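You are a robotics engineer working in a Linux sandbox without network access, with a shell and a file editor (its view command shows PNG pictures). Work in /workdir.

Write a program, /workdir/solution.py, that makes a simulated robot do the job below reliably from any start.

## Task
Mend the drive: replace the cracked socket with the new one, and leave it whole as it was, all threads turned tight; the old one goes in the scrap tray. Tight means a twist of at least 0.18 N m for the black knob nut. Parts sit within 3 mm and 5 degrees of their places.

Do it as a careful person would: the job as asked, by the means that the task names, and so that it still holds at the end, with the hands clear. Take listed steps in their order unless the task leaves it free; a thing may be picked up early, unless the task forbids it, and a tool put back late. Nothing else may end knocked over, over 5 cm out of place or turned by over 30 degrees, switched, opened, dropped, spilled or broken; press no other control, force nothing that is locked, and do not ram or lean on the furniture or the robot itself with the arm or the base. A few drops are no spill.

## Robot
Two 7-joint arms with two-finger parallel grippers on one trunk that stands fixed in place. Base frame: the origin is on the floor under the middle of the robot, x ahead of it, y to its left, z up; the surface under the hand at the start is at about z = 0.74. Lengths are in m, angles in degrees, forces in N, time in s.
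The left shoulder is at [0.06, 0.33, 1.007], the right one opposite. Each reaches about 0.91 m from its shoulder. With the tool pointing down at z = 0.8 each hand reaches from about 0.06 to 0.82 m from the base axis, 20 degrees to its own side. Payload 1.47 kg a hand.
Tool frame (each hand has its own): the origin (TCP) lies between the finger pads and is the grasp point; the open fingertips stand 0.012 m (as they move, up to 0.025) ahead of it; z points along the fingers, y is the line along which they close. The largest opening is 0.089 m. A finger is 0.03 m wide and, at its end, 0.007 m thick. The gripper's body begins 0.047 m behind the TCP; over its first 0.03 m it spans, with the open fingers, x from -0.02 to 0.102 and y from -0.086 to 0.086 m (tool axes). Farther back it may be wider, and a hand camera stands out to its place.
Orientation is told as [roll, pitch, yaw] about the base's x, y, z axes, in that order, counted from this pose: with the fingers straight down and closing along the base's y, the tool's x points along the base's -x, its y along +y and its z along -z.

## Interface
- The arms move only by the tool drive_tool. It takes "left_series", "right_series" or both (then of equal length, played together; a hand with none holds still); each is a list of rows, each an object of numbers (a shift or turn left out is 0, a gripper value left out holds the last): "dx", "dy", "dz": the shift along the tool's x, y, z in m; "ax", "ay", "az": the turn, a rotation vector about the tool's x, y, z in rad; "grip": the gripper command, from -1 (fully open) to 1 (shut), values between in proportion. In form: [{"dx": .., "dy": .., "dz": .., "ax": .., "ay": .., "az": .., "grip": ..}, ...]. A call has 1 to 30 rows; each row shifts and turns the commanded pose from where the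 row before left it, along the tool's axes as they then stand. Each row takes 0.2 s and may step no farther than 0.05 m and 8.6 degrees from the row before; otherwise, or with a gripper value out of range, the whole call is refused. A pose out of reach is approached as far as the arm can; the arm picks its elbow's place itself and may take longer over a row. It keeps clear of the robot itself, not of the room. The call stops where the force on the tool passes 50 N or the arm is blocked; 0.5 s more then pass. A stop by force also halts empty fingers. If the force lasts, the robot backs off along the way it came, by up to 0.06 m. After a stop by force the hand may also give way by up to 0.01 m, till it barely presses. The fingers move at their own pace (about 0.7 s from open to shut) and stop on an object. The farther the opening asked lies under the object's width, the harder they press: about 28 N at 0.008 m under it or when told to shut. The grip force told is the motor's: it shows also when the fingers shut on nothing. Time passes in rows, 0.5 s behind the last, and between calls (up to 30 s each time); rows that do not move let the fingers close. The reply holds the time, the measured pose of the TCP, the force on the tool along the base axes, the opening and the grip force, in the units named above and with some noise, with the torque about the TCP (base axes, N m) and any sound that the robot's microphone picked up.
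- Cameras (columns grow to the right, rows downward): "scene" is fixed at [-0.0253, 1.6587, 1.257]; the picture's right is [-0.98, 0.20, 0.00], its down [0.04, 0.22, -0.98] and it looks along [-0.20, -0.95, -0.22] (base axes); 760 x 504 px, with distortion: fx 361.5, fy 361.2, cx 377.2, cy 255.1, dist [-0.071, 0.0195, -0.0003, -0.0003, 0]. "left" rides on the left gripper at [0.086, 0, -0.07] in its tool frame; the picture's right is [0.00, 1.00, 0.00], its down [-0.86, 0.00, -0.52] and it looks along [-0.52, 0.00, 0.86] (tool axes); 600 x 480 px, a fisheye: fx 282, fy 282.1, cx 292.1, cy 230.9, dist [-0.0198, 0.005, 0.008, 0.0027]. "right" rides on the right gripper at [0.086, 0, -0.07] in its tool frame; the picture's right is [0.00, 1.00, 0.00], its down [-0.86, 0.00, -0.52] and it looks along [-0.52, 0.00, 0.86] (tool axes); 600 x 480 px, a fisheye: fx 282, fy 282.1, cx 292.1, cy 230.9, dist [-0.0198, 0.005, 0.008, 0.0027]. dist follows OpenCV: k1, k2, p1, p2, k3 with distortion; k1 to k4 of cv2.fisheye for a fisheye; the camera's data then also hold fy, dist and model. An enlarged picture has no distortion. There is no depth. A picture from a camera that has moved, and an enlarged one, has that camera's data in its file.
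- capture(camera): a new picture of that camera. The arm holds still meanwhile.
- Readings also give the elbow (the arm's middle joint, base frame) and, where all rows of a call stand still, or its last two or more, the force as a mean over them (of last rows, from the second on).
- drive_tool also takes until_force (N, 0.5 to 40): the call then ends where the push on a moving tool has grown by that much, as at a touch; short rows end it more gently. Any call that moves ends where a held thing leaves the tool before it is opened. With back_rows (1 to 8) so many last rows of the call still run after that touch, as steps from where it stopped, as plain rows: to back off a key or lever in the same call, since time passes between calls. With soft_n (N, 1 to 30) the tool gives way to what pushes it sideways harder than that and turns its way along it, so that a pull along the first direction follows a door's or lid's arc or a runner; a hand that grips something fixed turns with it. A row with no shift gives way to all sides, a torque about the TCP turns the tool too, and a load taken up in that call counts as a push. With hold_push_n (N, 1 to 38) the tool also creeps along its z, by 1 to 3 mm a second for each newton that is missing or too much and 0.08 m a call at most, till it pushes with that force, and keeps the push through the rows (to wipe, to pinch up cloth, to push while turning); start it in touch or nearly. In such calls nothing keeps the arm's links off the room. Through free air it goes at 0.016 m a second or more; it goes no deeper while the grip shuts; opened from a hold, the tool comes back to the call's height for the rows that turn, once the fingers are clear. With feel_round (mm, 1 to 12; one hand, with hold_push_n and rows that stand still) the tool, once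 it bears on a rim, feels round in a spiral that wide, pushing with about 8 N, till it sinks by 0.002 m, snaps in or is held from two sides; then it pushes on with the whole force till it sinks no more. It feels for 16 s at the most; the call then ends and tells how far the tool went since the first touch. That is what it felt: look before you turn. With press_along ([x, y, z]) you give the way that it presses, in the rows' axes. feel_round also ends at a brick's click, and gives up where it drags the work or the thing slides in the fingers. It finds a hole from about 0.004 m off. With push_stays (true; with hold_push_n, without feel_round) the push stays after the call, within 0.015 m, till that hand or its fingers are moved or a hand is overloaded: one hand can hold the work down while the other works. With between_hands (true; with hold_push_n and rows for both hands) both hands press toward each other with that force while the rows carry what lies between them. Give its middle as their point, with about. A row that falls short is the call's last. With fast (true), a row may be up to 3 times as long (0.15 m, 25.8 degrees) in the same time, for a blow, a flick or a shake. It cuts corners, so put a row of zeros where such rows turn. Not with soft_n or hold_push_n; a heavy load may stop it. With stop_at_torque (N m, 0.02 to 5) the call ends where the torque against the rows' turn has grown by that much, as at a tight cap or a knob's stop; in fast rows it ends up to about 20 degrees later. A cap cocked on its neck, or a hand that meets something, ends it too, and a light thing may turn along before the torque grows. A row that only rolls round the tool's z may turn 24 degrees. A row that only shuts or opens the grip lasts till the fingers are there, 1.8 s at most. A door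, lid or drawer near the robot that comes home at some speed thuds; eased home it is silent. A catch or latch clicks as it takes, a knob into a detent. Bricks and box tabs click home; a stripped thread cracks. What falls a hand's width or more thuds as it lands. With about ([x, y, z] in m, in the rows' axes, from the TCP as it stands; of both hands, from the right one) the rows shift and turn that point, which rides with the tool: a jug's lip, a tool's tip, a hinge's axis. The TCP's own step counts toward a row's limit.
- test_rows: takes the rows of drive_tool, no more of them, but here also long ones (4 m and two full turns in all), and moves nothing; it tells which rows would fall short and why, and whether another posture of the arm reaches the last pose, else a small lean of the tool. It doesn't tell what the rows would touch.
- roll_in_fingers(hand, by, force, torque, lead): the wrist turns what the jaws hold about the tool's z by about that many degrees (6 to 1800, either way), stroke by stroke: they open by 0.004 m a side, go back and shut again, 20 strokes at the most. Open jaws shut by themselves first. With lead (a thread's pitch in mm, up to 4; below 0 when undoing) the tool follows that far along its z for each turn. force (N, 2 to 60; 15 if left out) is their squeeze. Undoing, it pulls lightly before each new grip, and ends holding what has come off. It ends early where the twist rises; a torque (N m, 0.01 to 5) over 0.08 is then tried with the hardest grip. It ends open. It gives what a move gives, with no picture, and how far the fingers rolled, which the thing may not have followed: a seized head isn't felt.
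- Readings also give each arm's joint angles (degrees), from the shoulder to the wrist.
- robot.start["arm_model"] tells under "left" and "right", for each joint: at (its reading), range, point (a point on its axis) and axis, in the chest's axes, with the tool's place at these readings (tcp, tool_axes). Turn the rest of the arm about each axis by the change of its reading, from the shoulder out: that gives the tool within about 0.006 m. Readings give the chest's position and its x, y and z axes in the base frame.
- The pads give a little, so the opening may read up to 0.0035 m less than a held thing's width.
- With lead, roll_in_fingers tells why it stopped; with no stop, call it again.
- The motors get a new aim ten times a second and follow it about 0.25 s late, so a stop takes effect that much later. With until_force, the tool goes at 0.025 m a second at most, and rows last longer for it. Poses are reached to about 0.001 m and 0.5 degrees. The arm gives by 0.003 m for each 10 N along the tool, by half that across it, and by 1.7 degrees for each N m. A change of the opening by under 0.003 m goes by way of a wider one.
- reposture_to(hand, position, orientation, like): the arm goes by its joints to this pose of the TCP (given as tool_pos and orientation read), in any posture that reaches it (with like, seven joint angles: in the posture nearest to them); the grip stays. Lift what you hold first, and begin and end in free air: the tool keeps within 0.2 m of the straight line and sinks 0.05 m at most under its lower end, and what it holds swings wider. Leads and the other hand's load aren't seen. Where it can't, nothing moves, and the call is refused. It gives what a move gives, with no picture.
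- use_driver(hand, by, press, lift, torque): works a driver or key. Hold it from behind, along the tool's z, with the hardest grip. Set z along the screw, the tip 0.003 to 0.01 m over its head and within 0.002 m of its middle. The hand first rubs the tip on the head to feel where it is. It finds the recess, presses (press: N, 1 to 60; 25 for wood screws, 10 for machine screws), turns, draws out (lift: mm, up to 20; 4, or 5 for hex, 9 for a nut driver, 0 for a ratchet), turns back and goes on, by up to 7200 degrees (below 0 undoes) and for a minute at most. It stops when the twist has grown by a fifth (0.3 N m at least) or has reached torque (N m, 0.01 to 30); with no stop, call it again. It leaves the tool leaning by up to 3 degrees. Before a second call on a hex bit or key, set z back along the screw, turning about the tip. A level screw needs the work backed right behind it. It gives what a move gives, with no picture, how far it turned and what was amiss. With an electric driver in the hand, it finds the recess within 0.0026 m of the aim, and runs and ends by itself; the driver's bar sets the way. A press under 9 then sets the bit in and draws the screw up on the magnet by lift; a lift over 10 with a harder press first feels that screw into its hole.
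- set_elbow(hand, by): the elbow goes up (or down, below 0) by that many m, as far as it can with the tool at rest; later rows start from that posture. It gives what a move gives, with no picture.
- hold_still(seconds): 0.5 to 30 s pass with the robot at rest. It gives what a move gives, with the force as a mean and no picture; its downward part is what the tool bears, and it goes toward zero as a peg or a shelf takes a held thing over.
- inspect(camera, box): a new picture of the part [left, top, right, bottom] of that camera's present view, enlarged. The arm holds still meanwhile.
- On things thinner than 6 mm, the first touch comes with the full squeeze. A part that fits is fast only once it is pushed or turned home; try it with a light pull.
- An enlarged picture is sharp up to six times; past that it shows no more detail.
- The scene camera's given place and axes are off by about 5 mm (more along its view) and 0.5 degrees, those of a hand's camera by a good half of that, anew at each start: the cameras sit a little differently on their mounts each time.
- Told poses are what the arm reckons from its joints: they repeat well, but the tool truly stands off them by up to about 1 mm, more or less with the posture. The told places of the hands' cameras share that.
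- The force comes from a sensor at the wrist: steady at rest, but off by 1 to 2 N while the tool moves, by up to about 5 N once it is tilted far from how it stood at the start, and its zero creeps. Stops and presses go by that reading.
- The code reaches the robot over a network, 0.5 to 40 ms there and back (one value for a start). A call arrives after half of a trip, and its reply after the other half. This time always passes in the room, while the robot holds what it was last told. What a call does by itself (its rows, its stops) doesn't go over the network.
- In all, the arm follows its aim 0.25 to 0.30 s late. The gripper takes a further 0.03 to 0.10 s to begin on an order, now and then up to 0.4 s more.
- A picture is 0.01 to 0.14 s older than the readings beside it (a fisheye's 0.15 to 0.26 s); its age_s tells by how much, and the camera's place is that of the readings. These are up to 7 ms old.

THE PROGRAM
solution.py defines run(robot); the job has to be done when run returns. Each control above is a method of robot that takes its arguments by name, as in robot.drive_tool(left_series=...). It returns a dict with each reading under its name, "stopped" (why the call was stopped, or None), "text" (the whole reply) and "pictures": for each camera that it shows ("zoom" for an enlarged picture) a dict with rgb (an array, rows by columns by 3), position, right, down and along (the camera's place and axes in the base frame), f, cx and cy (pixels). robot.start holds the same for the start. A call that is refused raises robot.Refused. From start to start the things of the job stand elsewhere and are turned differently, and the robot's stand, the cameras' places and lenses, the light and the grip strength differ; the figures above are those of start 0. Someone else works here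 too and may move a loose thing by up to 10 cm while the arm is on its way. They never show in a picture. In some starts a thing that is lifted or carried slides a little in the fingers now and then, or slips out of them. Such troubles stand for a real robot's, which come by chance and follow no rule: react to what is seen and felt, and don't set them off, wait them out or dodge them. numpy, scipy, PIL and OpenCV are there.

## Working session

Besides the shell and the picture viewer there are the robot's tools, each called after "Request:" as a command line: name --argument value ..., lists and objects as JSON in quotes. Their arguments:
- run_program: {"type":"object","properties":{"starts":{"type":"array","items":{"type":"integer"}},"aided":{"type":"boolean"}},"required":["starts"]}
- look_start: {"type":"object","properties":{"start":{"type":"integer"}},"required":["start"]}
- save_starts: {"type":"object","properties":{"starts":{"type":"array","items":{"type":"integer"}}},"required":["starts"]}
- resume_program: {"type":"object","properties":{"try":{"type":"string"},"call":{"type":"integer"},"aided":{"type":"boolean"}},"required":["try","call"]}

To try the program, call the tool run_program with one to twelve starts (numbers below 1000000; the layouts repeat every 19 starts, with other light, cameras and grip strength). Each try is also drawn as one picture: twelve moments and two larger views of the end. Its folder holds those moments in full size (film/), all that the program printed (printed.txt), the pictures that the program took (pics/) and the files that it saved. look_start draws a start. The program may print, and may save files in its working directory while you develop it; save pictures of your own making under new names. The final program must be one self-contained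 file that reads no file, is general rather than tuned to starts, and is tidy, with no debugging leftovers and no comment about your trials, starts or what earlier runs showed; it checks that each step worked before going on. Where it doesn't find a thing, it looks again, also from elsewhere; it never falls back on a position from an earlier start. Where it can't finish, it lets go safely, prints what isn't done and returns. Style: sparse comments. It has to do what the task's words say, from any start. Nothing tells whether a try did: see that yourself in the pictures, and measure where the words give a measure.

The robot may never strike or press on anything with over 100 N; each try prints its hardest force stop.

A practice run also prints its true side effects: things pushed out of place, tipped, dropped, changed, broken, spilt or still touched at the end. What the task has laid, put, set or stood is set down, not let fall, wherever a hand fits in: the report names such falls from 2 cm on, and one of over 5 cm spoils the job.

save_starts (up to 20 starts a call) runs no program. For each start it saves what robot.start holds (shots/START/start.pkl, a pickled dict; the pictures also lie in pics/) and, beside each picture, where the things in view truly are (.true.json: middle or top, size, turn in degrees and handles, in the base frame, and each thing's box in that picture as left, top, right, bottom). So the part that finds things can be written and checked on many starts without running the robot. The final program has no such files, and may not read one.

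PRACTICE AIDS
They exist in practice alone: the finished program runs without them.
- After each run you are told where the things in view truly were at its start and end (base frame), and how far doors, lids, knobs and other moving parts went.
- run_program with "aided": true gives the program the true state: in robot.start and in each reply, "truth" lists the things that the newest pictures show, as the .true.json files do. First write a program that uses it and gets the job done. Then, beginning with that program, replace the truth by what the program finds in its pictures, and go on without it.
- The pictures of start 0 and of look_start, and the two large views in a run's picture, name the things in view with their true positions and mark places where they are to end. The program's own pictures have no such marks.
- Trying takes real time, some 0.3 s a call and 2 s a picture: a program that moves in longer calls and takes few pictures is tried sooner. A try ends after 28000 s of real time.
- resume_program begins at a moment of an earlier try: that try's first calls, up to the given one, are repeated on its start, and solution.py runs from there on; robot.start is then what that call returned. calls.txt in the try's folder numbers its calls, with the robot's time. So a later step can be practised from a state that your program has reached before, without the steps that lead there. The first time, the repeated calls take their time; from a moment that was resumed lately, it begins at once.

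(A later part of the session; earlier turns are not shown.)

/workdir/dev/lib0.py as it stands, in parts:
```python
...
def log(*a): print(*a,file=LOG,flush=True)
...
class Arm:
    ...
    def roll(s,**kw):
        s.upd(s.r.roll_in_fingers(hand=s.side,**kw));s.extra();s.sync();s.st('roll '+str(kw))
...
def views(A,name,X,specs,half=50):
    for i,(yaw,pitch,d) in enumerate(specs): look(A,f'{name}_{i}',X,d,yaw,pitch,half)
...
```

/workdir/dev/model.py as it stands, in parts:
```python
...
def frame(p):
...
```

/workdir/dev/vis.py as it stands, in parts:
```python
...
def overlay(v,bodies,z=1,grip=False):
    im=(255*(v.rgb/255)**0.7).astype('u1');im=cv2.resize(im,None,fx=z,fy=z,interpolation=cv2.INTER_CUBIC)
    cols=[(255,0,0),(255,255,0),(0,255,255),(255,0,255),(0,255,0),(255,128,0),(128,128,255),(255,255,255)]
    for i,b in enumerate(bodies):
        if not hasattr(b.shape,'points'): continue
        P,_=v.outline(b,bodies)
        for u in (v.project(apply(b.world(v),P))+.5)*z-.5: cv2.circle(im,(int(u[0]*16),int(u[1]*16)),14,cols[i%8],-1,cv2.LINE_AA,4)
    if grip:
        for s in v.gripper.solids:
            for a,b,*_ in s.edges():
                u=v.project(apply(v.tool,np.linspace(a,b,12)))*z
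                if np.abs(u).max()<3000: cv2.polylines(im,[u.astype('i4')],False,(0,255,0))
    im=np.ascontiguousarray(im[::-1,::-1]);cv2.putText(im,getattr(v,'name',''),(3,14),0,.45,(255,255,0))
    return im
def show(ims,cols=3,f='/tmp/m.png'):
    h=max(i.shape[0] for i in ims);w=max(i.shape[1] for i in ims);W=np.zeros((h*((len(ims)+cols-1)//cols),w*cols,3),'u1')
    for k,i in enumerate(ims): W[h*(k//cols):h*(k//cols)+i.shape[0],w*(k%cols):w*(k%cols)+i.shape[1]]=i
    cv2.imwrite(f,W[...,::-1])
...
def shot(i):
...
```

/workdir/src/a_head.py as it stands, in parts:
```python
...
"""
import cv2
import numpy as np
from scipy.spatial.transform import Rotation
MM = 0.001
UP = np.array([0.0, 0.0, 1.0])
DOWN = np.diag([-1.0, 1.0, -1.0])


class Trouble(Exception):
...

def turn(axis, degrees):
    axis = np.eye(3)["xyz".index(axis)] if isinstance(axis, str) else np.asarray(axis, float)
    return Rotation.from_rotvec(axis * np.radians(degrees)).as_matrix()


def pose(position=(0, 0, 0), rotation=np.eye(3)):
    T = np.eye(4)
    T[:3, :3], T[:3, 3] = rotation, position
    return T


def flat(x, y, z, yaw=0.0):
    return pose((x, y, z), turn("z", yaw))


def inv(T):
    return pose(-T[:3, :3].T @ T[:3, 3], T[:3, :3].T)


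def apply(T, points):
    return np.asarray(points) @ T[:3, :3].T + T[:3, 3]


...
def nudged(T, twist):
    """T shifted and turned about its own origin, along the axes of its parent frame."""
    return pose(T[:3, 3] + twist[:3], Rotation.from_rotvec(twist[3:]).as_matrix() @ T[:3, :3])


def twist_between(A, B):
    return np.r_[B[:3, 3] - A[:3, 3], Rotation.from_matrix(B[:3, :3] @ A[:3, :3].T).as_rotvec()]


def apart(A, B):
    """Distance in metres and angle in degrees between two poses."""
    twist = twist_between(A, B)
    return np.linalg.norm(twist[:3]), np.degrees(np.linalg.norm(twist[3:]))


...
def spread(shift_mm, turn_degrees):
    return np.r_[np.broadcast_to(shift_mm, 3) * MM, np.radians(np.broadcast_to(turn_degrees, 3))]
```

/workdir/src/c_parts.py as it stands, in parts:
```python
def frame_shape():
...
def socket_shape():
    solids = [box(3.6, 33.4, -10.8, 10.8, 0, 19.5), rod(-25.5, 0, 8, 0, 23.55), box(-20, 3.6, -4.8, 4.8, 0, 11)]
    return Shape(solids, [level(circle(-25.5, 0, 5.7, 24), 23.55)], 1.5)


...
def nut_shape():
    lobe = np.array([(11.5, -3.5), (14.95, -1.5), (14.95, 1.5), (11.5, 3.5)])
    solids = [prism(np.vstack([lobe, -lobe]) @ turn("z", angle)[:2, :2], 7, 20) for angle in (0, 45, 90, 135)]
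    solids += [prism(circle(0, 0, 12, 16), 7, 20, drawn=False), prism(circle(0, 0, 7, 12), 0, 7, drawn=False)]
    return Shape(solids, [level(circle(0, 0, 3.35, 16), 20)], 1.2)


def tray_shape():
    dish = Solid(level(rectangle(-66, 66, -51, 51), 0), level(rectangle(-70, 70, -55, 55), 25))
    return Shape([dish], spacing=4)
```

View /tmp/m.png

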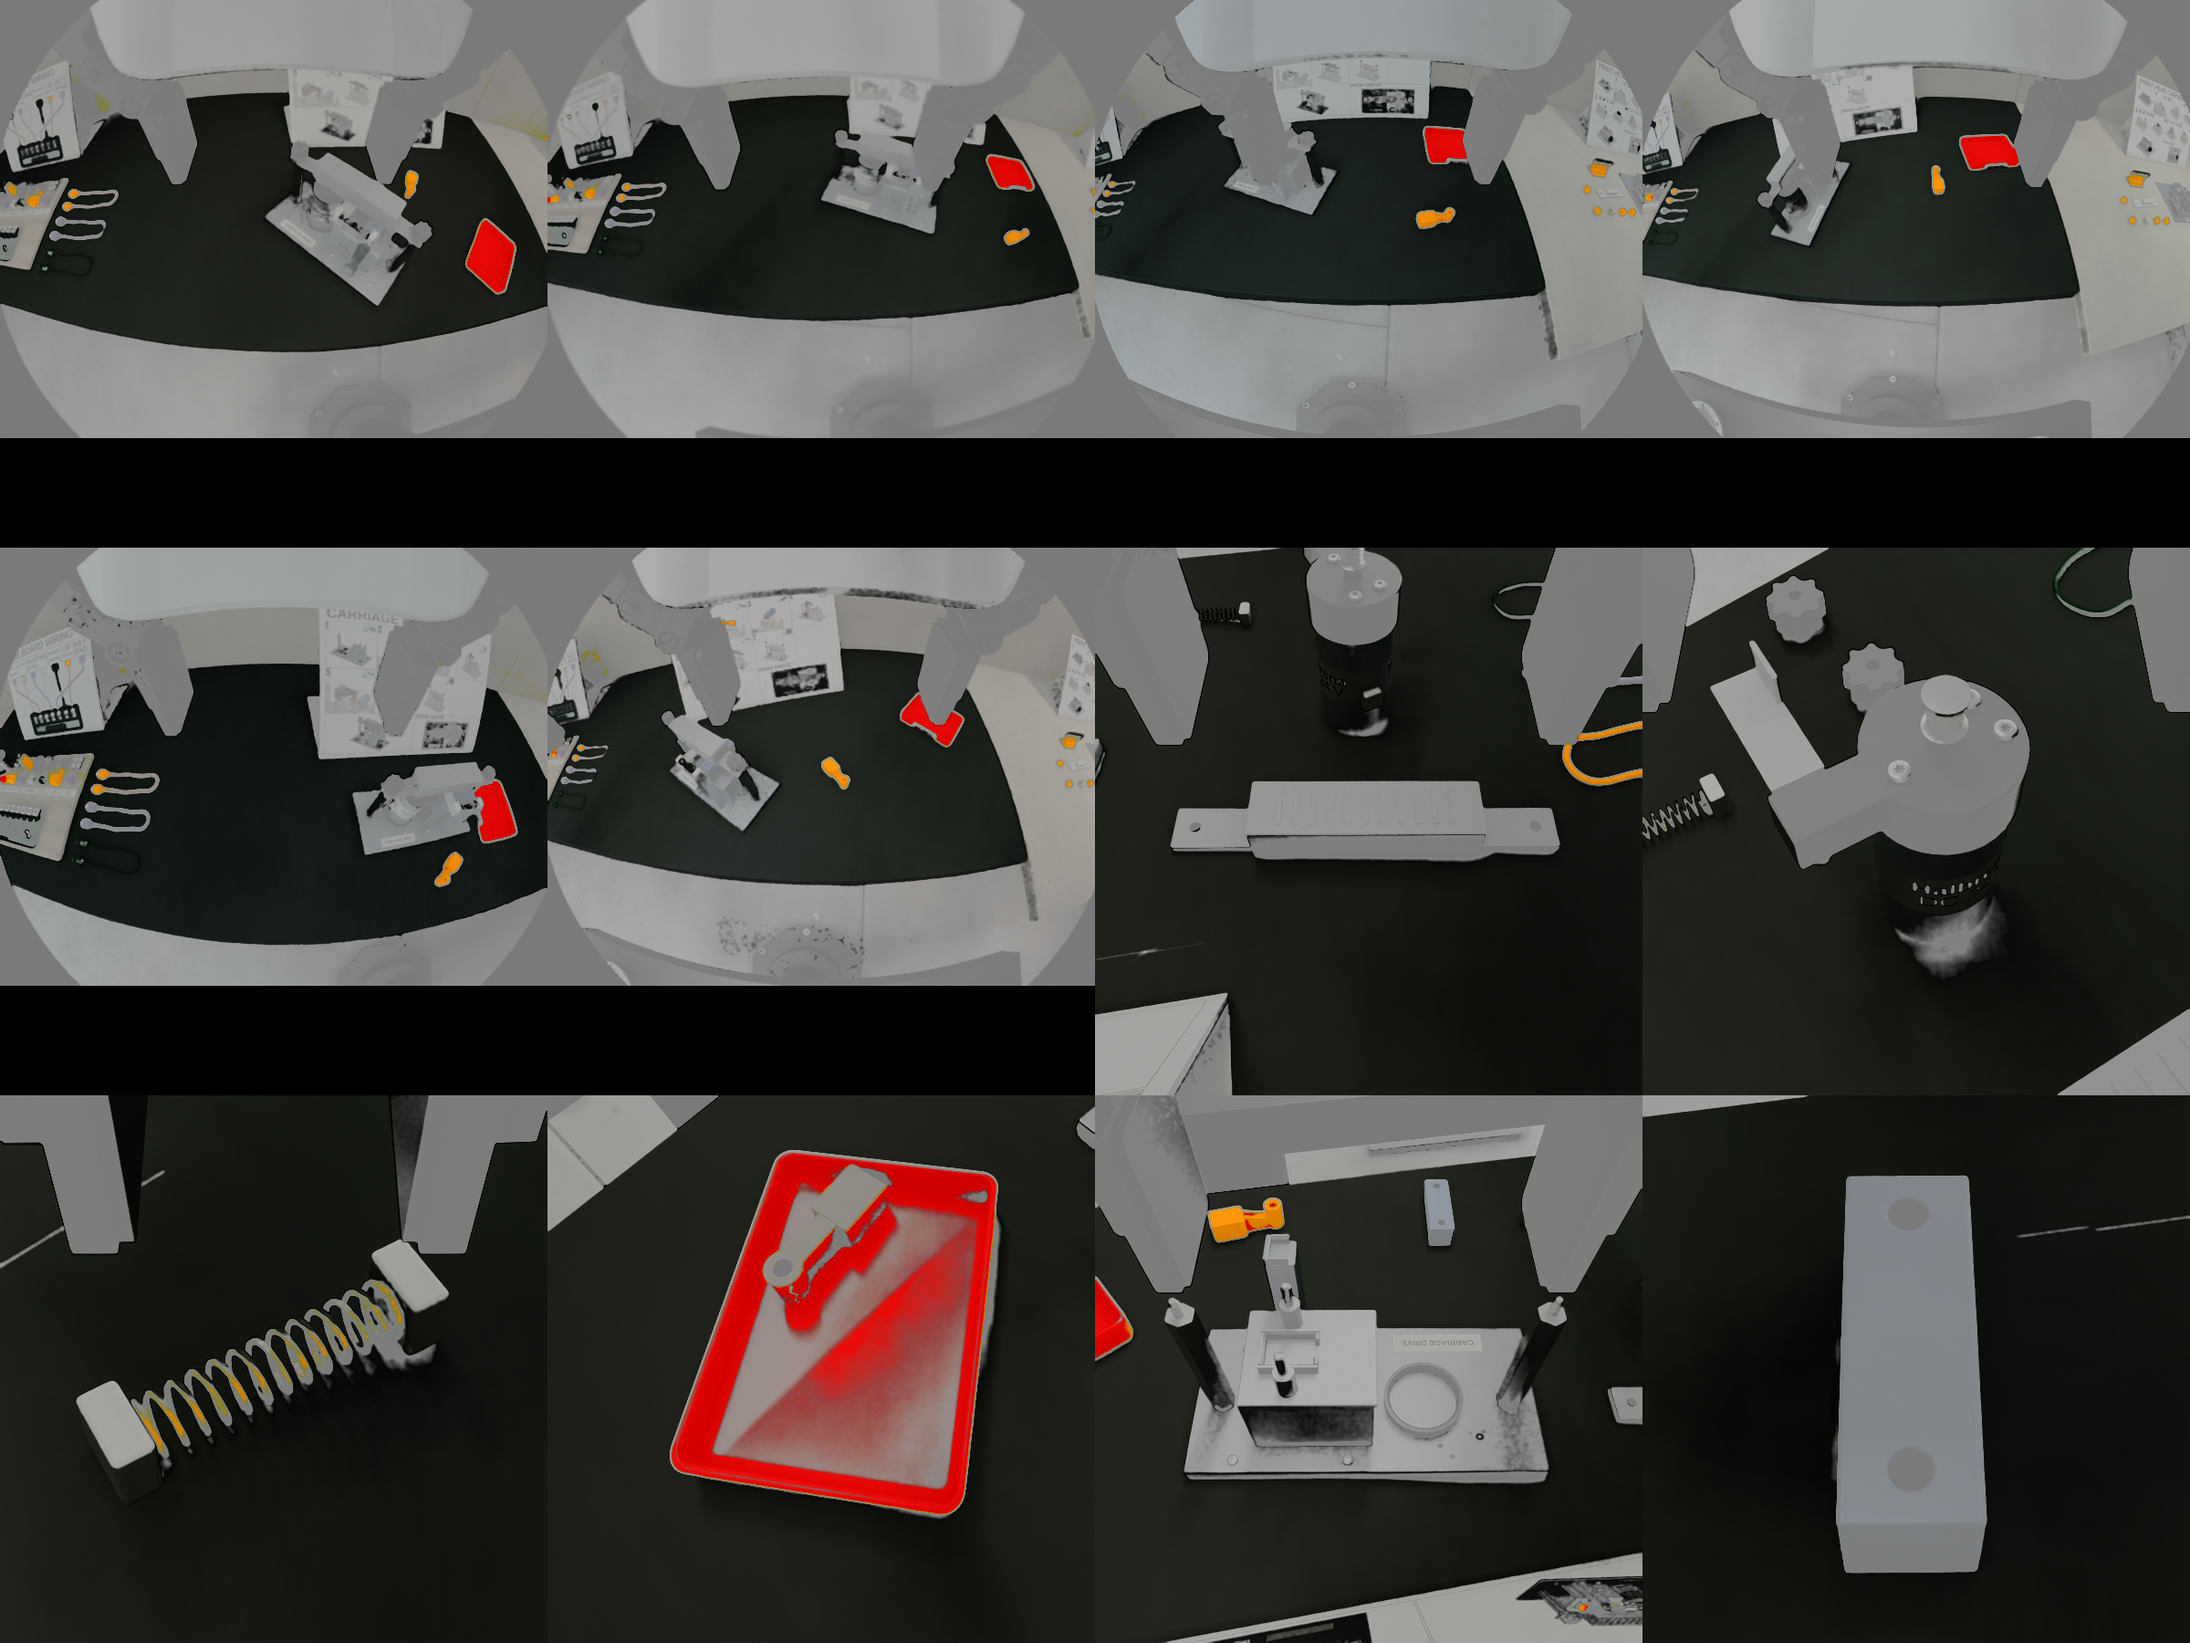

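```bash
cd /workdir; cat > src/b_solid.py <<'E'
# ---------------------------------------------------------------- shapes

class Solid:
    """A convex piece spanned by two rings of corners."""

    def __init__(self, low, high, smooth=False, drawn=True):
        low, high = np.asarray(low, float) * MM, np.asarray(high, float) * MM
        self.low, self.high, self.smooth, self.drawn = low, high, smooth, drawn
        self.corners = np.vstack([low, high])
        self.centre = self.corners.mean(0)
        self.radius = np.linalg.norm(self.corners - self.centre, axis=1).max()
        sides = np.cross(np.roll(high, -1, 0) - low, high - np.roll(low, -1, 0))
        caps = [np.cross(ring - ring.mean(0), np.roll(ring, -1, 0) - ring.mean(0)).sum(0) for ring in (low, high)]
        normals = unit(np.vstack([sides, caps]))
        anchors = np.vstack([low, low[:1], high[:1]])
        self.normals = normals * np.sign(((anchors - self.centre) * normals).sum(1))[:, None]
        self.offsets = (anchors * self.normals).sum(1)

    def moved(self, T):
        return Solid(apply(T, self.low) / MM, apply(T, self.high) / MM, self.smooth, self.drawn)

    def edges(self):
        """Each edge as (start, end, normal on one side, normal on the other, whether it is a crease)."""
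        n = len(self.low)
        for i in range(n):
            j = (i + 1) % n
            yield self.low[i], self.low[j], self.normals[i], self.normals[n], True
            yield self.high[i], self.high[j], self.normals[i], self.normals[n + 1], True
            yield self.low[j], self.high[j], self.normals[i], self.normals[j], not self.smooth

    def skin(self):
        """Points along the edges, under a centimetre apart."""
        return np.vstack([np.linspace(a, b, 1 + int(np.linalg.norm(b - a) / 0.008), endpoint=False)
                          for a, b, *_ in self.edges()] + [self.corners])

    def distance(self, points):
        return (points @ self.normals.T - self.offsets).max(-1)

    def hides(self, points, eye):
        """Which of the points lie behind this solid as seen from the eye."""
        rays, towards = eye - points, eye - self.centre
        near = np.flatnonzero((rays @ towards) ** 2 > (rays ** 2).sum(1) * (towards @ towards - self.radius ** 2))
        room = self.offsets - 0.15 * MM - points[near] @ self.normals.T
        rate = rays[near] @ self.normals.T
        reach = room / np.where(np.abs(rate) < 1e-12, 1e-12, rate)
        enter = np.where(rate <= -1e-12, reach, 0).max(1, initial=0)
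        leave = np.where(rate > -1e-12, reach, 1).min(1, initial=1)
        hidden = np.zeros(len(points), bool)
        hidden[near] = enter < leave
        return hidden


def level(outline, z):
    return np.c_[outline, np.full(len(outline), float(z))]


def rectangle(x0, x1, y0, y1):
    return np.array([(x0, y0), (x1, y0), (x1, y1), (x0, y1)], float)


def circle(x, y, radius, sides=32, phase=0.0):
    angles = np.radians(phase) + np.arange(sides) * 2 * np.pi / sides
    return np.c_[x + radius * np.cos(angles), y + radius * np.sin(angles)]


def prism(outline, z0, z1, **kind):
    return Solid(level(outline, z0), level(outline, z1), **kind)


def box(x0, x1, y0, y1, z0, z1, **kind):
    return prism(rectangle(x0, x1, y0, y1), z0, z1, **kind)


def rod(x, y, radius, z0, z1):
    return prism(circle(x, y, radius, 32 if radius > 6 else 16), z0, z1, smooth=True)


class Shape:
    """Solids, plus outlines marked on their top faces, with sample points along all that shows as an edge."""

    def __init__(self, solids, marks=(), spacing=2.0):
        self.solids, self.marks, self.spacing = solids, marks, spacing
        self.corners = np.vstack([solid.corners for solid in solids])
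        self.middle = (self.corners.min(0) + self.corners.max(0)) / 2
        self.radius = np.linalg.norm(self.corners - self.middle, axis=1).max()
        edges = [edge for solid in solids if solid.drawn for edge in solid.edges()]
        edges += [(a * MM, b * MM, UP, UP, True) for ring in marks for a, b in zip(ring, np.roll(ring, -1, 0))]
        if not edges:
            return
        starts, ends, first, second, crease = map(np.array, zip(*edges))
        counts = np.maximum(1, np.round(np.linalg.norm(ends - starts, axis=1) / (spacing * MM))).astype(int)
        which = np.repeat(np.arange(len(edges)), counts)
        along = np.concatenate([(np.arange(count) + 0.5) / count for count in counts])
        points = starts[which] + (ends - starts)[which] * along[:, None]
        first, second = first[which], second[which]
        keep = (first == second).all(1) | ((self.distance(points + 0.3 * MM * (first - 0.3 * second)) > 0)
                                           & (self.distance(points + 0.3 * MM * (second - 0.3 * first)) > 0))
        self.points, self.first, self.second = points[keep], first[keep], second[keep]
        self.tangents, self.crease = unit(ends - starts)[which][keep], crease[which][keep]

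    @cached_property
    def skin(self):
        points = np.vstack([solid.skin() for solid in self.solids])
        return points[np.unique(np.round(points / 0.003), axis=0, return_index=True)[1]]

    def distance(self, points):
        return np.min([solid.distance(points) for solid in self.solids], axis=0)

    def facing(self, eye):
        """Indices of the samples that show as edges from the eye, if nothing is in the way."""
        first = ((eye - self.points) * self.first).sum(1) > 0
        second = ((eye - self.points) * self.second).sum(1) > 0
        return np.flatnonzero(np.where(self.crease, first | second, first != second))

    def resting(self, rotation):
        """The pose in which the shape, so turned, stands on z = 0."""
        return pose(-UP * (self.corners @ rotation.T)[:, 2].min(), rotation)


def joined(placed):
    """One shape made of several (shape, pose) pairs."""
    solids = [solid.moved(T) for shape, T in placed for solid in shape.solids]
    marks = [apply(T, ring * MM) / MM for shape, T in placed for ring in shape.marks]
    return Shape(solids, marks, 2.5)


def gap(first, first_pose, second, second_pose):
    """Roughly how far apart two shapes are; below zero they overlap."""
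    relative = inv(first_pose) @ second_pose
    apart_by = np.linalg.norm(apply(relative, second.middle) - first.middle) - first.radius - second.radius
    if apart_by > 0.02:
        return apart_by
    return min(first.distance(apply(relative, second.skin)).min(),
               second.distance(apply(inv(relative), first.skin)).min())


E
python3 - <<'E'
s=open('/workdir/src/a_head.py').read()
s=s.replace('import cv2\n','from functools import cached_property, lru_cache\nfrom itertools import product\n\nimport cv2\n',1)
s=s.replace('def turn(axis','''def unit(vectors):
    return vectors / (np.linalg.norm(vectors, axis=-1, keepdims=True) + 1e-12)


def ramp(values, zero, one):
    return np.clip((values - zero) / (one - zero), 0, 1)


def turn(axis''',1)
s=s.replace('DOWN = np.diag([-1.0, 1.0, -1.0])\n','DOWN = np.diag([-1.0, 1.0, -1.0])\nBENCH = 0.74\n')
open('/workdir/src/a_head.py','w').write(s)
E
cat > src/d_view.py <<'E'
# ---------------------------------------------------------------- pictures

def tip_reach(width):
    """How far the fingertips stand ahead of the TCP at an opening."""
    return np.sqrt(0.055 ** 2 - ((width - 0.017) / 2) ** 2) - 0.0298


@lru_cache(None)
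def hand_shape(opening_mm, with_camera=False):
    half, tip = opening_mm / 2, tip_reach(opening_mm * MM) / MM
    solids = [box(-20, 20, -50, 50, -77, -47, drawn=False), box(-38, 38, -52, 52, -260, -66, drawn=False)]
    if with_camera:
        solids.append(box(20, 108, -35, 35, -120, -47, drawn=False))
    for side in (1, -1):
        def ring(inner, outer, z, x=15.5):
            return level(rectangle(-x, x, side * inner, side * outer), z)
        solids += [Solid(ring(half, half + 7.5, tip), ring(half, half + 7.5, tip - 16), drawn=False),
                   Solid(ring(half, half + 12, tip - 15), ring(half, half + 12, tip - 33), drawn=False),
                   Solid(ring(half, half + 22, tip - 30, 19), ring(half, half + 26, tip - 45, 19), drawn=False),
                   Solid(ring(half, half + 26, tip - 45, 19), ring(12, 52 + half * 0.75, -62, 20), drawn=False)]
    return Shape(solids)


def sample(image, pixels):
    pixels = np.asarray(pixels, np.float32)
    count = pixels.size // 2
    padded = np.zeros((count // 1024 * 1024 + 1024, 2), np.float32)
    padded[:count] = pixels.reshape(-1, 2)
    values = cv2.remap(image, padded.reshape(-1, 1024, 2), None, cv2.INTER_LINEAR, borderMode=cv2.BORDER_REPLICATE)
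    return values.reshape(-1, *image.shape[2:])[:count].reshape(*pixels.shape[:-1], *image.shape[2:])


class View:
    """One picture from a hand camera, with the tool's pose and opening at that moment."""

    def __init__(self, picture, tool, width, mount):
        self.picture, self.tool, self.mount = picture, tool, mount
        self.hand = hand_shape(round(width / MM))
        axes = np.array([picture["right"], picture["down"], picture["along"]]).T
        self.told = inv(tool) @ pose(picture["position"], Rotation.from_matrix(axes).as_matrix())
        self.rgb = np.asarray(picture["rgb"], np.float32)
        self.tone = cv2.GaussianBlur(np.sqrt(self.rgb + 6) * 16, (0, 0), 0.8)

    @property
    def camera(self):
        return self.tool @ nudged(self.told, self.mount)

    def pixels(self, seen):
        """Pixels of points given in the camera's own axes."""
        p = self.picture
        if p.get("model") == "fisheye":
            off = np.hypot(seen[..., 0], seen[..., 1]) + 1e-12
            angle = np.arctan2(off, seen[..., 2])
            bent = angle * np.polyval([*p["dist"][::-1], 1], np.minimum(angle, 1.4) ** 2)
            plane = seen[..., :2] * (bent / off)[..., None]
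        else:
            plane = seen[..., :2] / np.maximum(seen[..., 2:], 1e-4)
        return plane * [p["f"], p.get("fy", p["f"])] + [p["cx"], p["cy"]]

    def project(self, points):
        return self.pixels(apply(inv(self.camera), points))

    def scale(self, points):
        """Pixels to the millimetre at these points."""
        return self.picture["f"] * MM / np.linalg.norm(points - self.camera[:3, 3], axis=-1).mean()

    def covers(self, pixels, margin=3):
        p, (height, width) = self.picture, self.rgb.shape[:2]
        inside = ((pixels >= margin) & (pixels < np.array([width, height]) - margin - 1)).all(-1)
        if p.get("model") == "fisheye":
            inside &= np.linalg.norm(pixels - [p["cx"], p["cy"]], axis=-1) < 1.04 * p["f"]
        return inside

    def shows(self, points, bodies=()):
        """Which of the points are in the picture, with neither the hand nor one of the bodies in the way."""
        index, eye = np.flatnonzero(self.covers(self.project(points))), self.camera[:3, 3]
        for shape, T in [(self.hand, self.tool)] + [(body.shape, body.world(self.tool)) for body in bodies]:
            local, local_eye = apply(inv(T), points[index]), apply(inv(T), eye)
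            index = index[~np.any([solid.hides(local, local_eye) for solid in shape.solids], axis=0)]
        return np.isin(np.arange(len(points)), index)

    def outline(self, body, bodies):
        """The body's visible edge samples, in its own frame: points and tangents."""
        T, shape = body.world(self.tool), body.shape
        index = shape.facing(apply(inv(T), self.camera[:3, 3]))
        index = index[self.shows(apply(T, shape.points[index]), bodies)]
        return shape.points[index], shape.tangents[index]

    def strokes(self, points, tangents):
        """Pixels of edge samples, their directions there, and their weights: foreshortened edges count less."""
        pixels = self.project(points)
        along = self.project(points + tangents * 0.1 * MM) - pixels
        return pixels, unit(along), np.minimum(1, np.linalg.norm(along, axis=-1) * 10 / self.scale(points))

    def edges_near(self, pixels, along, reach):
        """For each pixel, the offsets across its direction of the strongest edges there (inf for none)."""
        steps = np.arange(-reach - 2, reach + 2.01, 0.5)
        line = pixels[:, None] + across(along)[:, None] * steps[:, None]
        strips = [sample(self.tone, line + along[:, None] * shift) for shift in (-2, 0, 2)]
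        slope = sum(strip[:, 2:] - strip[:, :-2] for strip in strips) / 3
        strength = np.linalg.norm(slope, axis=2)
        sideways = np.linalg.norm(strips[2] - strips[0], axis=2)[:, 1:-1] / 4
        before, here, after = strength[:, :-2], strength[:, 1:-1], strength[:, 2:]
        peak = (here > before) & (here >= after) & (here > 3.0) & (sideways[:, 1:-1] < 0.4 * here)
        peak &= here > 0.3 * cv2.dilate(here, np.ones((1, 13)))
        offsets = steps[2:-2] + 0.25 * (before - after) / np.minimum(before - 2 * here + after, -1e-6)
        best = np.argsort(np.where(peak, -here, 0), axis=1)[:, :4]
        return np.where(np.take_along_axis(peak, best, 1), np.take_along_axis(offsets, best, 1), np.inf)

    @cached_property
    def grain(self):
        """Where edges run and which way, as a vector at twice their angle."""
        dx, dy = (cv2.Sobel(self.tone, cv2.CV_32F, 1 - k, k) / 8 for k in (0, 1))
        xx, yy, xy = (dx * dx).sum(2), (dy * dy).sum(2), (dx * dy).sum(2)
        return np.dstack([yy - xx, -2 * xy]) / (xx + yy + 60)[..., None]

    @cached_property
    def tints(self):
        """How much each pixel looks like each kind of thing, judged against the green bench."""
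        red, green, blue = np.log(cv2.GaussianBlur(self.rgb, (0, 0), 1.0) + 4).transpose(2, 0, 1)
        hues = np.dstack([green - (red + blue) / 2, red - blue, (red + green + blue) / 3])
        plain = hues[(np.abs(hues[..., 1]) < 0.4) & (hues[..., 2] > 3.8)]
        bench = np.median(plain[plain[:, 0] > np.percentile(plain[:, 0], 93) - 0.07], 0)
        greener, warmer, brighter = (hues - bench).transpose(2, 0, 1).astype(np.float32)
        off = np.hypot(np.maximum(-greener / 0.09, greener / 0.2), warmer / 0.3)
        other = np.maximum(ramp(off, 0.75, 1.15), ramp(brighter, -1.0, -1.4))
        reddish = ramp(greener, -0.22, -0.32) * ramp(warmer, 0.2, 0.4)
        orange = ramp(warmer, 0.6, 0.9) * ramp(greener, -0.4, -0.3)
        return {"other": other, "red": reddish, "orange": orange, "dull": other * (1 - np.maximum(reddish, orange)),
                "dark": ramp(brighter, -0.4, -0.8) * other, "blue": ramp(warmer, -0.4, -0.7)}


def across(along):
    return np.stack([-along[..., 1], along[..., 0]], -1)


class Body:
    """A shape at a pose T, in the base frame or, while it is held, in the tool frame."""

    def __init__(self, shape, T, tint="dull", fold=1):
        self.shape, self.T, self.tint, self.fold = shape, T, tint, fold
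        self.held, self.match = False, 0.0

    def world(self, tool):
        return tool @ self.T if self.held else self.T


def fit(views, doubts, others=(), reaches=(4.0, 2.0, 1.0), calibrate=False):
    """Move bodies, and if asked the camera's mount, until their edges lie on those in the pictures.

    doubts tells for each body how far it may be off. Each reach is the search distance of one round,
    in millimetres. Afterwards a body's match tells what share of its visible edges was found.
    """
    free, mount = list(doubts), views[0].mount
    bodies = free + [body for body in others if body not in doubts]
    stiffness = np.concatenate([*doubts.values(), spread(4, 0.5) * (1 if calibrate else 1e-4)]) ** -2.0
    priors, first_mount = [body.T for body in free], mount.copy()
    for reach in reaches:
        groups = []
        for view, (k, body) in product(views, enumerate(free)):
            points, tangents = view.outline(body, bodies)
            if len(points) >= 5:
                T = body.world(view.tool)
                pixels, along, weights = view.strokes(apply(T, points), tangents @ T[:3, :3].T)
                scale, normals = view.scale(apply(T, points)), across(along)
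                span = max(2.0, reach * scale)
                found = view.edges_near(pixels, along, np.ceil(span)) + (pixels * normals).sum(1)[:, None]
                groups.append((view, k, points, normals, weights, found, span, scale))
        for width in (1.6, 1.1, 0.8, 0.65, 0.55, 0.55):
            errors = np.concatenate([*map(twist_between, priors, [body.T for body in free]), mount - first_mount])
            H, g = np.diag(stiffness), -errors * stiffness
            tally = np.zeros((len(free), 2))
            for view, k, points, normals, weights, found, span, scale in groups:
                body, camera, axes = free[k], view.camera, view.tool[:3, :3]
                T = body.world(view.tool)
                world = apply(T, points)
                seen = apply(inv(camera), world)
                pixels = view.pixels(seen)
                misses = np.clip(found - (pixels * normals).sum(1)[:, None], -1e3, 1e3)
                miss = misses[np.arange(len(misses)), np.abs(misses).argmin(1)]
                tally[k] += weights @ (np.abs(miss) < max(1.0, 0.45 * scale)), weights.sum()
                trust = weights * np.maximum(0, 1 - (miss / max(1.5, width * span)) ** 2) ** 2 / max(3, 2 * scale) ** 2
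                slope = np.stack([((view.pixels(seen + step) - pixels) * normals).sum(1) / 1e-6
                                  for step in np.eye(3) * 1e-6], 1) @ camera[:3, :3].T
                J = np.zeros((len(miss), len(stiffness)))
                J[:, 6 * k:6 * k + 6] = np.hstack([part @ axes if body.held else part
                                                   for part in (slope, np.cross(world - T[:3, 3], slope))])
                J[:, -6:] = -np.hstack([slope @ axes, np.cross(world - camera[:3, 3], slope) @ axes])
                H += J.T @ (J * trust[:, None])
                g += J.T @ (miss * trust)
            step = np.linalg.solve(H, g)
            for k, body in enumerate(free):
                body.T = nudged(body.T, step[6 * k:6 * k + 6])
                body.match = tally[k, 0] / max(tally[k, 1], 25)
            if calibrate:
                mount += step[-6:]


E
cat > src/e_find.py <<'E'
# ---------------------------------------------------------------- finding things

def twists(*ranges):
    """A grid of twists. Each range is (axis 0 to 5, half its width, step), in millimetres or degrees."""
    steps = [np.arange(-round(half / step), round(half / step) + 1) * step for _, half, step in ranges]
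    grid = np.zeros((np.prod([len(values) for values in steps]), 6))
    grid[:, [axis for axis, *_ in ranges]] = list(product(*steps))
    return grid * spread(1, 1)


def sweep(views, body, others, grid, blur):
    """Move the body by that twist of the grid which lays its outline best on the edges in the pictures."""
    turned = Rotation.from_rotvec(grid[:, 3:]).as_matrix() @ body.T[:3, :3]
    scores = np.zeros(len(grid))
    for view in views:
        points, tangents = view.outline(body, [body, *others])
        if len(points) < 5:
            continue
        some = slice(None, None, 1 + len(points) // 200)
        parent = view.tool if body.held else np.eye(4)
        places = apply(parent, points[some] @ turned.transpose(0, 2, 1) + (body.T[:3, 3] + grid[:, :3])[:, None])
        pixels, along, weights = view.strokes(places, tangents[some] @ (parent[:3, :3] @ turned).transpose(0, 2, 1))
        grain = sample(cv2.GaussianBlur(view.grain, (0, 0), max(0.5, blur * view.scale(places))), pixels)
        x, y = along[..., 0], along[..., 1]
        scores += (weights * (grain[..., 0] * (x * x - y * y) + grain[..., 1] * 2 * x * y)).sum(1) * some.step
    body.T = nudged(body.T, grid[np.argmax(scores - 1e-6 * np.linalg.norm(grid, axis=1))])


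def layer(views, tint, xs, ys, z, bodies=()):
    """How much each cell of a level grid has the tint in every view that shows it; nan if none does."""
    cells = np.stack([*np.meshgrid(xs, ys, indexing="ij"), np.full((len(xs), len(ys)), z)], -1).reshape(-1, 3)
    values = np.full(len(cells), np.nan, np.float32)
    for view in views:
        shown = view.shows(cells, bodies)
        values[shown] = np.fmin(values[shown], sample(view.tints[tint], view.project(cells[shown])))
    return values.reshape(len(xs), len(ys))


def top_and_rim(shape, T, cell):
    """Points on the upper faces of a shape at pose T, and points on the ground just round it."""
    steps = np.arange(-shape.radius - 0.02, shape.radius + 0.02, cell)
    xy = np.stack(np.meshgrid(steps, steps), -1).reshape(-1, 2) + apply(T, shape.middle)[:2]
    tops, drawn = np.full(len(xy), -1.0), np.zeros(len(xy), bool)
    for solid in (solid.moved(T) for solid in shape.solids):
        rising = solid.normals[:, 2] > 0.01
        z = ((solid.offsets - xy @ solid.normals[:, :2].T)[:, rising] / solid.normals[rising, 2]).min(1)
        higher = (solid.distance(np.c_[xy, z]) < 1e-6) & (z > tops)
        tops[higher], drawn[higher] = z[higher], solid.drawn
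    away = cv2.distanceTransform((tops < 0).astype(np.uint8).reshape(len(steps), -1), cv2.DIST_L2, 3).ravel() * cell
    top, rim = np.c_[xy, tops][drawn], level(xy[(away > 0.008) & (away < 0.019)], 0)
    shuffle = np.random.default_rng(0).permutation
    return shuffle(top)[:60], shuffle(rim)[:40]


def likely_poses(views, body, others, centre, radius, rests, floor, count):
    """The poses near centre at which the body's colour fills its outline and stops there, best first."""
    cell = float(np.clip(body.shape.radius / 16, 0.002, 0.006))
    pad, half = int((1.5 * body.shape.radius + 0.03) / cell), int(radius / cell)
    steps = np.arange(-half - pad, half + pad + 1) * cell

    @lru_cache(None)
    def tinted(height):
        return np.nan_to_num(layer(views, body.tint, centre[0] + steps, centre[1] + steps, floor + height, others), nan=0.3)

    def mean_under(points):
        corners = np.round(points[:, :2] / cell).astype(int) + pad
        return sum(tinted(round(z / 0.008) * 0.008)[i:i + 2 * half + 1, j:j + 2 * half + 1]
                   for (i, j), z in zip(corners, points[:, 2])) / len(points)

    peaks = []
    for rest in rests:
        T = body.shape.resting(rest)
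        top, rim = top_and_rim(body.shape, T, cell)
        for yaw in np.arange(0, 360 / (body.fold if rest[2, 2] > 0.9 else 1), 7.5):
            scores = mean_under(top @ turn("z", yaw).T) - 0.6 * mean_under(rim @ turn("z", yaw).T)
            for i, j in zip(*np.nonzero((scores > 0.25) & (scores >= cv2.dilate(scores, np.ones((9, 9)))))):
                place = flat(centre[0] + (i - half) * cell, centre[1] + (j - half) * cell, floor, yaw)
                peaks.append((float(scores[i, j]), place @ T))
    chosen = []
    for score, T in sorted(peaks, key=lambda peak: -peak[0])[:600]:
        if len(chosen) < count and all(
                distance > 0.5 * body.shape.radius or angle > 20 for distance, angle in (apart(T, U) for _, U in chosen)):
            chosen.append((score, T))
    return chosen


def find(views, body, others, centre, radius, rests=(np.eye(3),), floor=BENCH, least=0.5, count=8):
    """Search for a body lying near centre. Moves it there and tells if it was found."""
    size = body.shape.radius / MM
    step = max(1.5, size / 45)
    grid = twists((0, 4 * step, step), (1, 4 * step, step), (5, 9, float(np.degrees(step / size))))
    before, results = body.T, []
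    for colour, T in likely_poses(views, body, others, centre, radius, rests, floor, count):
        body.T = T
        sweep(views, body, others, grid, step / 2)
        fit(views, {body: spread((5, 5, 1.5), (0.3, 0.3, 8))}, others, (2 * step, step, 1.0))
        if body.match >= least:
            results.append((body.match + 0.5 * colour, body.match, body.T))
    if not results:
        body.T, body.match = before, 0.0
        return False
    _, body.match, body.T = max(results, key=lambda result: result[0])
    return True


E
cat >> dev/vis.py <<'E'
SEATS=dict(socket=(29.3,0,76.4),keeper=(47.85,0,96.8),motor=(-42.2,0,12.4),spring=(27.5,-48.05,117.6),guard=(0,0,117.9))
def whole(): return joined([(frame_shape(),np.eye(4))]+[(globals()[n+'_shape'](),pose(np.array(c)*MM)) for n,c in SEATS.items()]+[(nut_shape(),flat(x,0,.1238)) for x in (.105,-.105)])
E
sed -i 's/b.world(v)/b.world(v.tool)/; s/v.gripper.solids/v.hand.solids/' dev/vis.py
cat > dev/t6.py <<'E'
exec(open('/workdir/dev/vis.py').read())
W=whole();ims=[]
for i in map(int,sys.argv[1:]):
    V,L=shot(i);t=time.time()
    D=Body(W,np.eye(4));S=Body(socket_shape(),np.eye(4),'orange');R=Body(tray_shape(),np.eye(4),'red',2)
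    out=[]
    for b,n,c,r,o in ((D,'drive frame',(.6,.1),.35,[]),(S,'new socket',(.55,0),.45,[D]),(R,'scrap tray',(.55,-.1),.45,[D])):
        ok=find(V,b,o,c,r,least=.2)
        e=twist_between(L[n],b.T) if n in L else np.full(6,np.nan)
        out.append('%s %.2f %s %6.1f (%.1fs)'%(ok,b.match,np.round(e[:3]*1e3,1),np.degrees(e[5]),time.time()-t));t=time.time()
    print(i,*out,sep=' | ',flush=True)
    ims+=[overlay(v,[D,S,R]) for v in V]
show(ims[:12],4,'/tmp/m%s.png'%sys.argv[1])
E
(python3 dev/t6.py 0 1 2 3 4 5 6 7 8 9 > /tmp/a.txt 2>&1 & python3 dev/t6.py 10 11 12 13 14 15 16 17 18 >/tmp/b.txt 2>&1; wait); cat /tmp/a.txt /tmp/b.txt
```

```text
0 | True 0.50 [-2.4  2.8  2.7]    0.7 (2.2s) | True 0.38 [ 0.6  4.2 -0. ]   -0.4 (6.8s) | True 0.65 [-4.1  1.6  0.4]  179.8 (1.0s)
1 | True 0.43 [-2.2 -4.2 -3.2]   -0.2 (1.7s) | True 0.30 [-8.1 -5.7  0.1]    5.8 (7.7s) | True 0.48 [-5.7 -2.6 -1. ] -179.2 (1.2s)
2 | True 0.55 [ 2.9 -0.7 -3.3]    0.2 (2.5s) | True 0.37 [-0.7 -5.3 -0.2]   -1.3 (7.2s) | True 0.56 [-1.5 -6.2  0.8] -179.8 (1.1s)
3 | True 0.50 [-7.9 -1.3  0.4]   -0.9 (2.5s) | True 0.42 [-10.4  -1.3  -0.8]   -1.4 (5.4s) | True 0.65 [-15.4  -1.4  -0.8] -179.4 (1.2s)
4 | True 0.49 [-5.6 -3.5 -1.4]   -0.5 (2.6s) | True 0.50 [-5.7 -2.   1.1]    0.2 (8.4s) | True 0.80 [-5.1 -2.7 -1.4]   -0.1 (1.2s)
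5 | True 0.47 [ 2.2 -3.2 -1.5]   -0.5 (3.0s) | True 0.44 [-0.6 -1.2  0.4]    1.5 (6.8s) | True 0.50 [-1.  -0.9  0.1] -176.3 (1.4s)
6 | True 0.57 [-0.5  2.4 -3.7]    0.1 (3.6s) | True 0.51 [-1.8  2.2 -1. ]    0.1 (5.3s) | True 0.59 [nan nan nan]    nan (1.3s)
7 | True 0.46 [-3.5 -1.6  3.5]   -0.5 (4.0s) | True 0.45 [-2.3  1.2 -0.4]   -1.1 (4.5s) | True 0.46 [nan nan nan]    nan (1.2s)
8 | True 0.53 [-2.8 -0.2  2.3]   -0.2 (3.1s) | True 0.47 [-2.7 -0.2  1.2]   -2.4 (5.1s) | True 0.71 [nan nan nan]    nan (1.1s)
9 | True 0.58 [ 0.9  2.5 -3.3]    0.1 (2.3s) | True 0.35 [-0.6 -0.6 -0.1]   -0.8 (3.2s) | True 0.51 [-2.1 -0.3 -0.5] -178.2 (1.1s)
10 | True 0.44 [-6.1 -2.   1.6]   -0.0 (2.2s) | True 0.41 [-0.3  2.3  0.3]   -1.6 (6.5s) | True 0.72 [-3.2 -0.6  0.1]    0.0 (0.9s)
11 | True 0.44 [-3.8  3.7  0.2]   -0.2 (1.7s) | True 0.49 [-1.1  4.3 -1.3]   -1.2 (7.9s) | True 0.45 [-3.   4.6 -0.3] -179.5 (1.3s)
12 | True 0.51 [-2.5 -2.2  2.3]   -0.1 (2.4s) | True 0.43 [-3.3 -1.4  0.4]    0.6 (7.4s) | True 0.60 [nan nan nan]    nan (1.1s)
13 | True 0.45 [-1.4  0.5 -2.4]   -0.9 (2.5s) | True 0.43 [-1.6  1.4 -0.4]    1.4 (5.5s) | True 0.55 [nan nan nan]    nan (1.2s)
14 | True 0.54 [ 2.  -1.7 -5.9]    0.3 (2.5s) | True 0.36 [ 2.5 -3.8  0.5]    1.8 (6.8s) | True 0.50 [-2.4  1.8 -1.2] -179.3 (1.5s)
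15 | True 0.44 [-3.  -0.4 -3.1]   -0.2 (2.2s) | True 0.38 [-7.   3.7 -0.4]   -4.4 (5.3s) | True 0.51 [-3.9  3.2 -0.6]  179.4 (1.4s)
16 | True 0.53 [-2.8 -2.5  0.1]    0.2 (2.9s) | True 0.51 [-2.3 -3.  -0.8]   -1.0 (5.3s) | True 0.44 [nan nan nan]    nan (1.7s)
17 | True 0.57 [ 2.4 -0.1 -6.6]   -0.1 (3.1s) | True 0.30 [-1.3 -3.2  0.1]   -1.2 (5.9s) | True 0.50 [nan nan nan]    nan (1.5s)
18 | True 0.47 [-2.4  1.9  2.2]   -1.0 (2.7s) | True 0.38 [-2.7  5.8  0.4]    1.0 (7.7s) | True 0.62 [-5.3  6.8  0.2]   -0.0 (1.2s)
```

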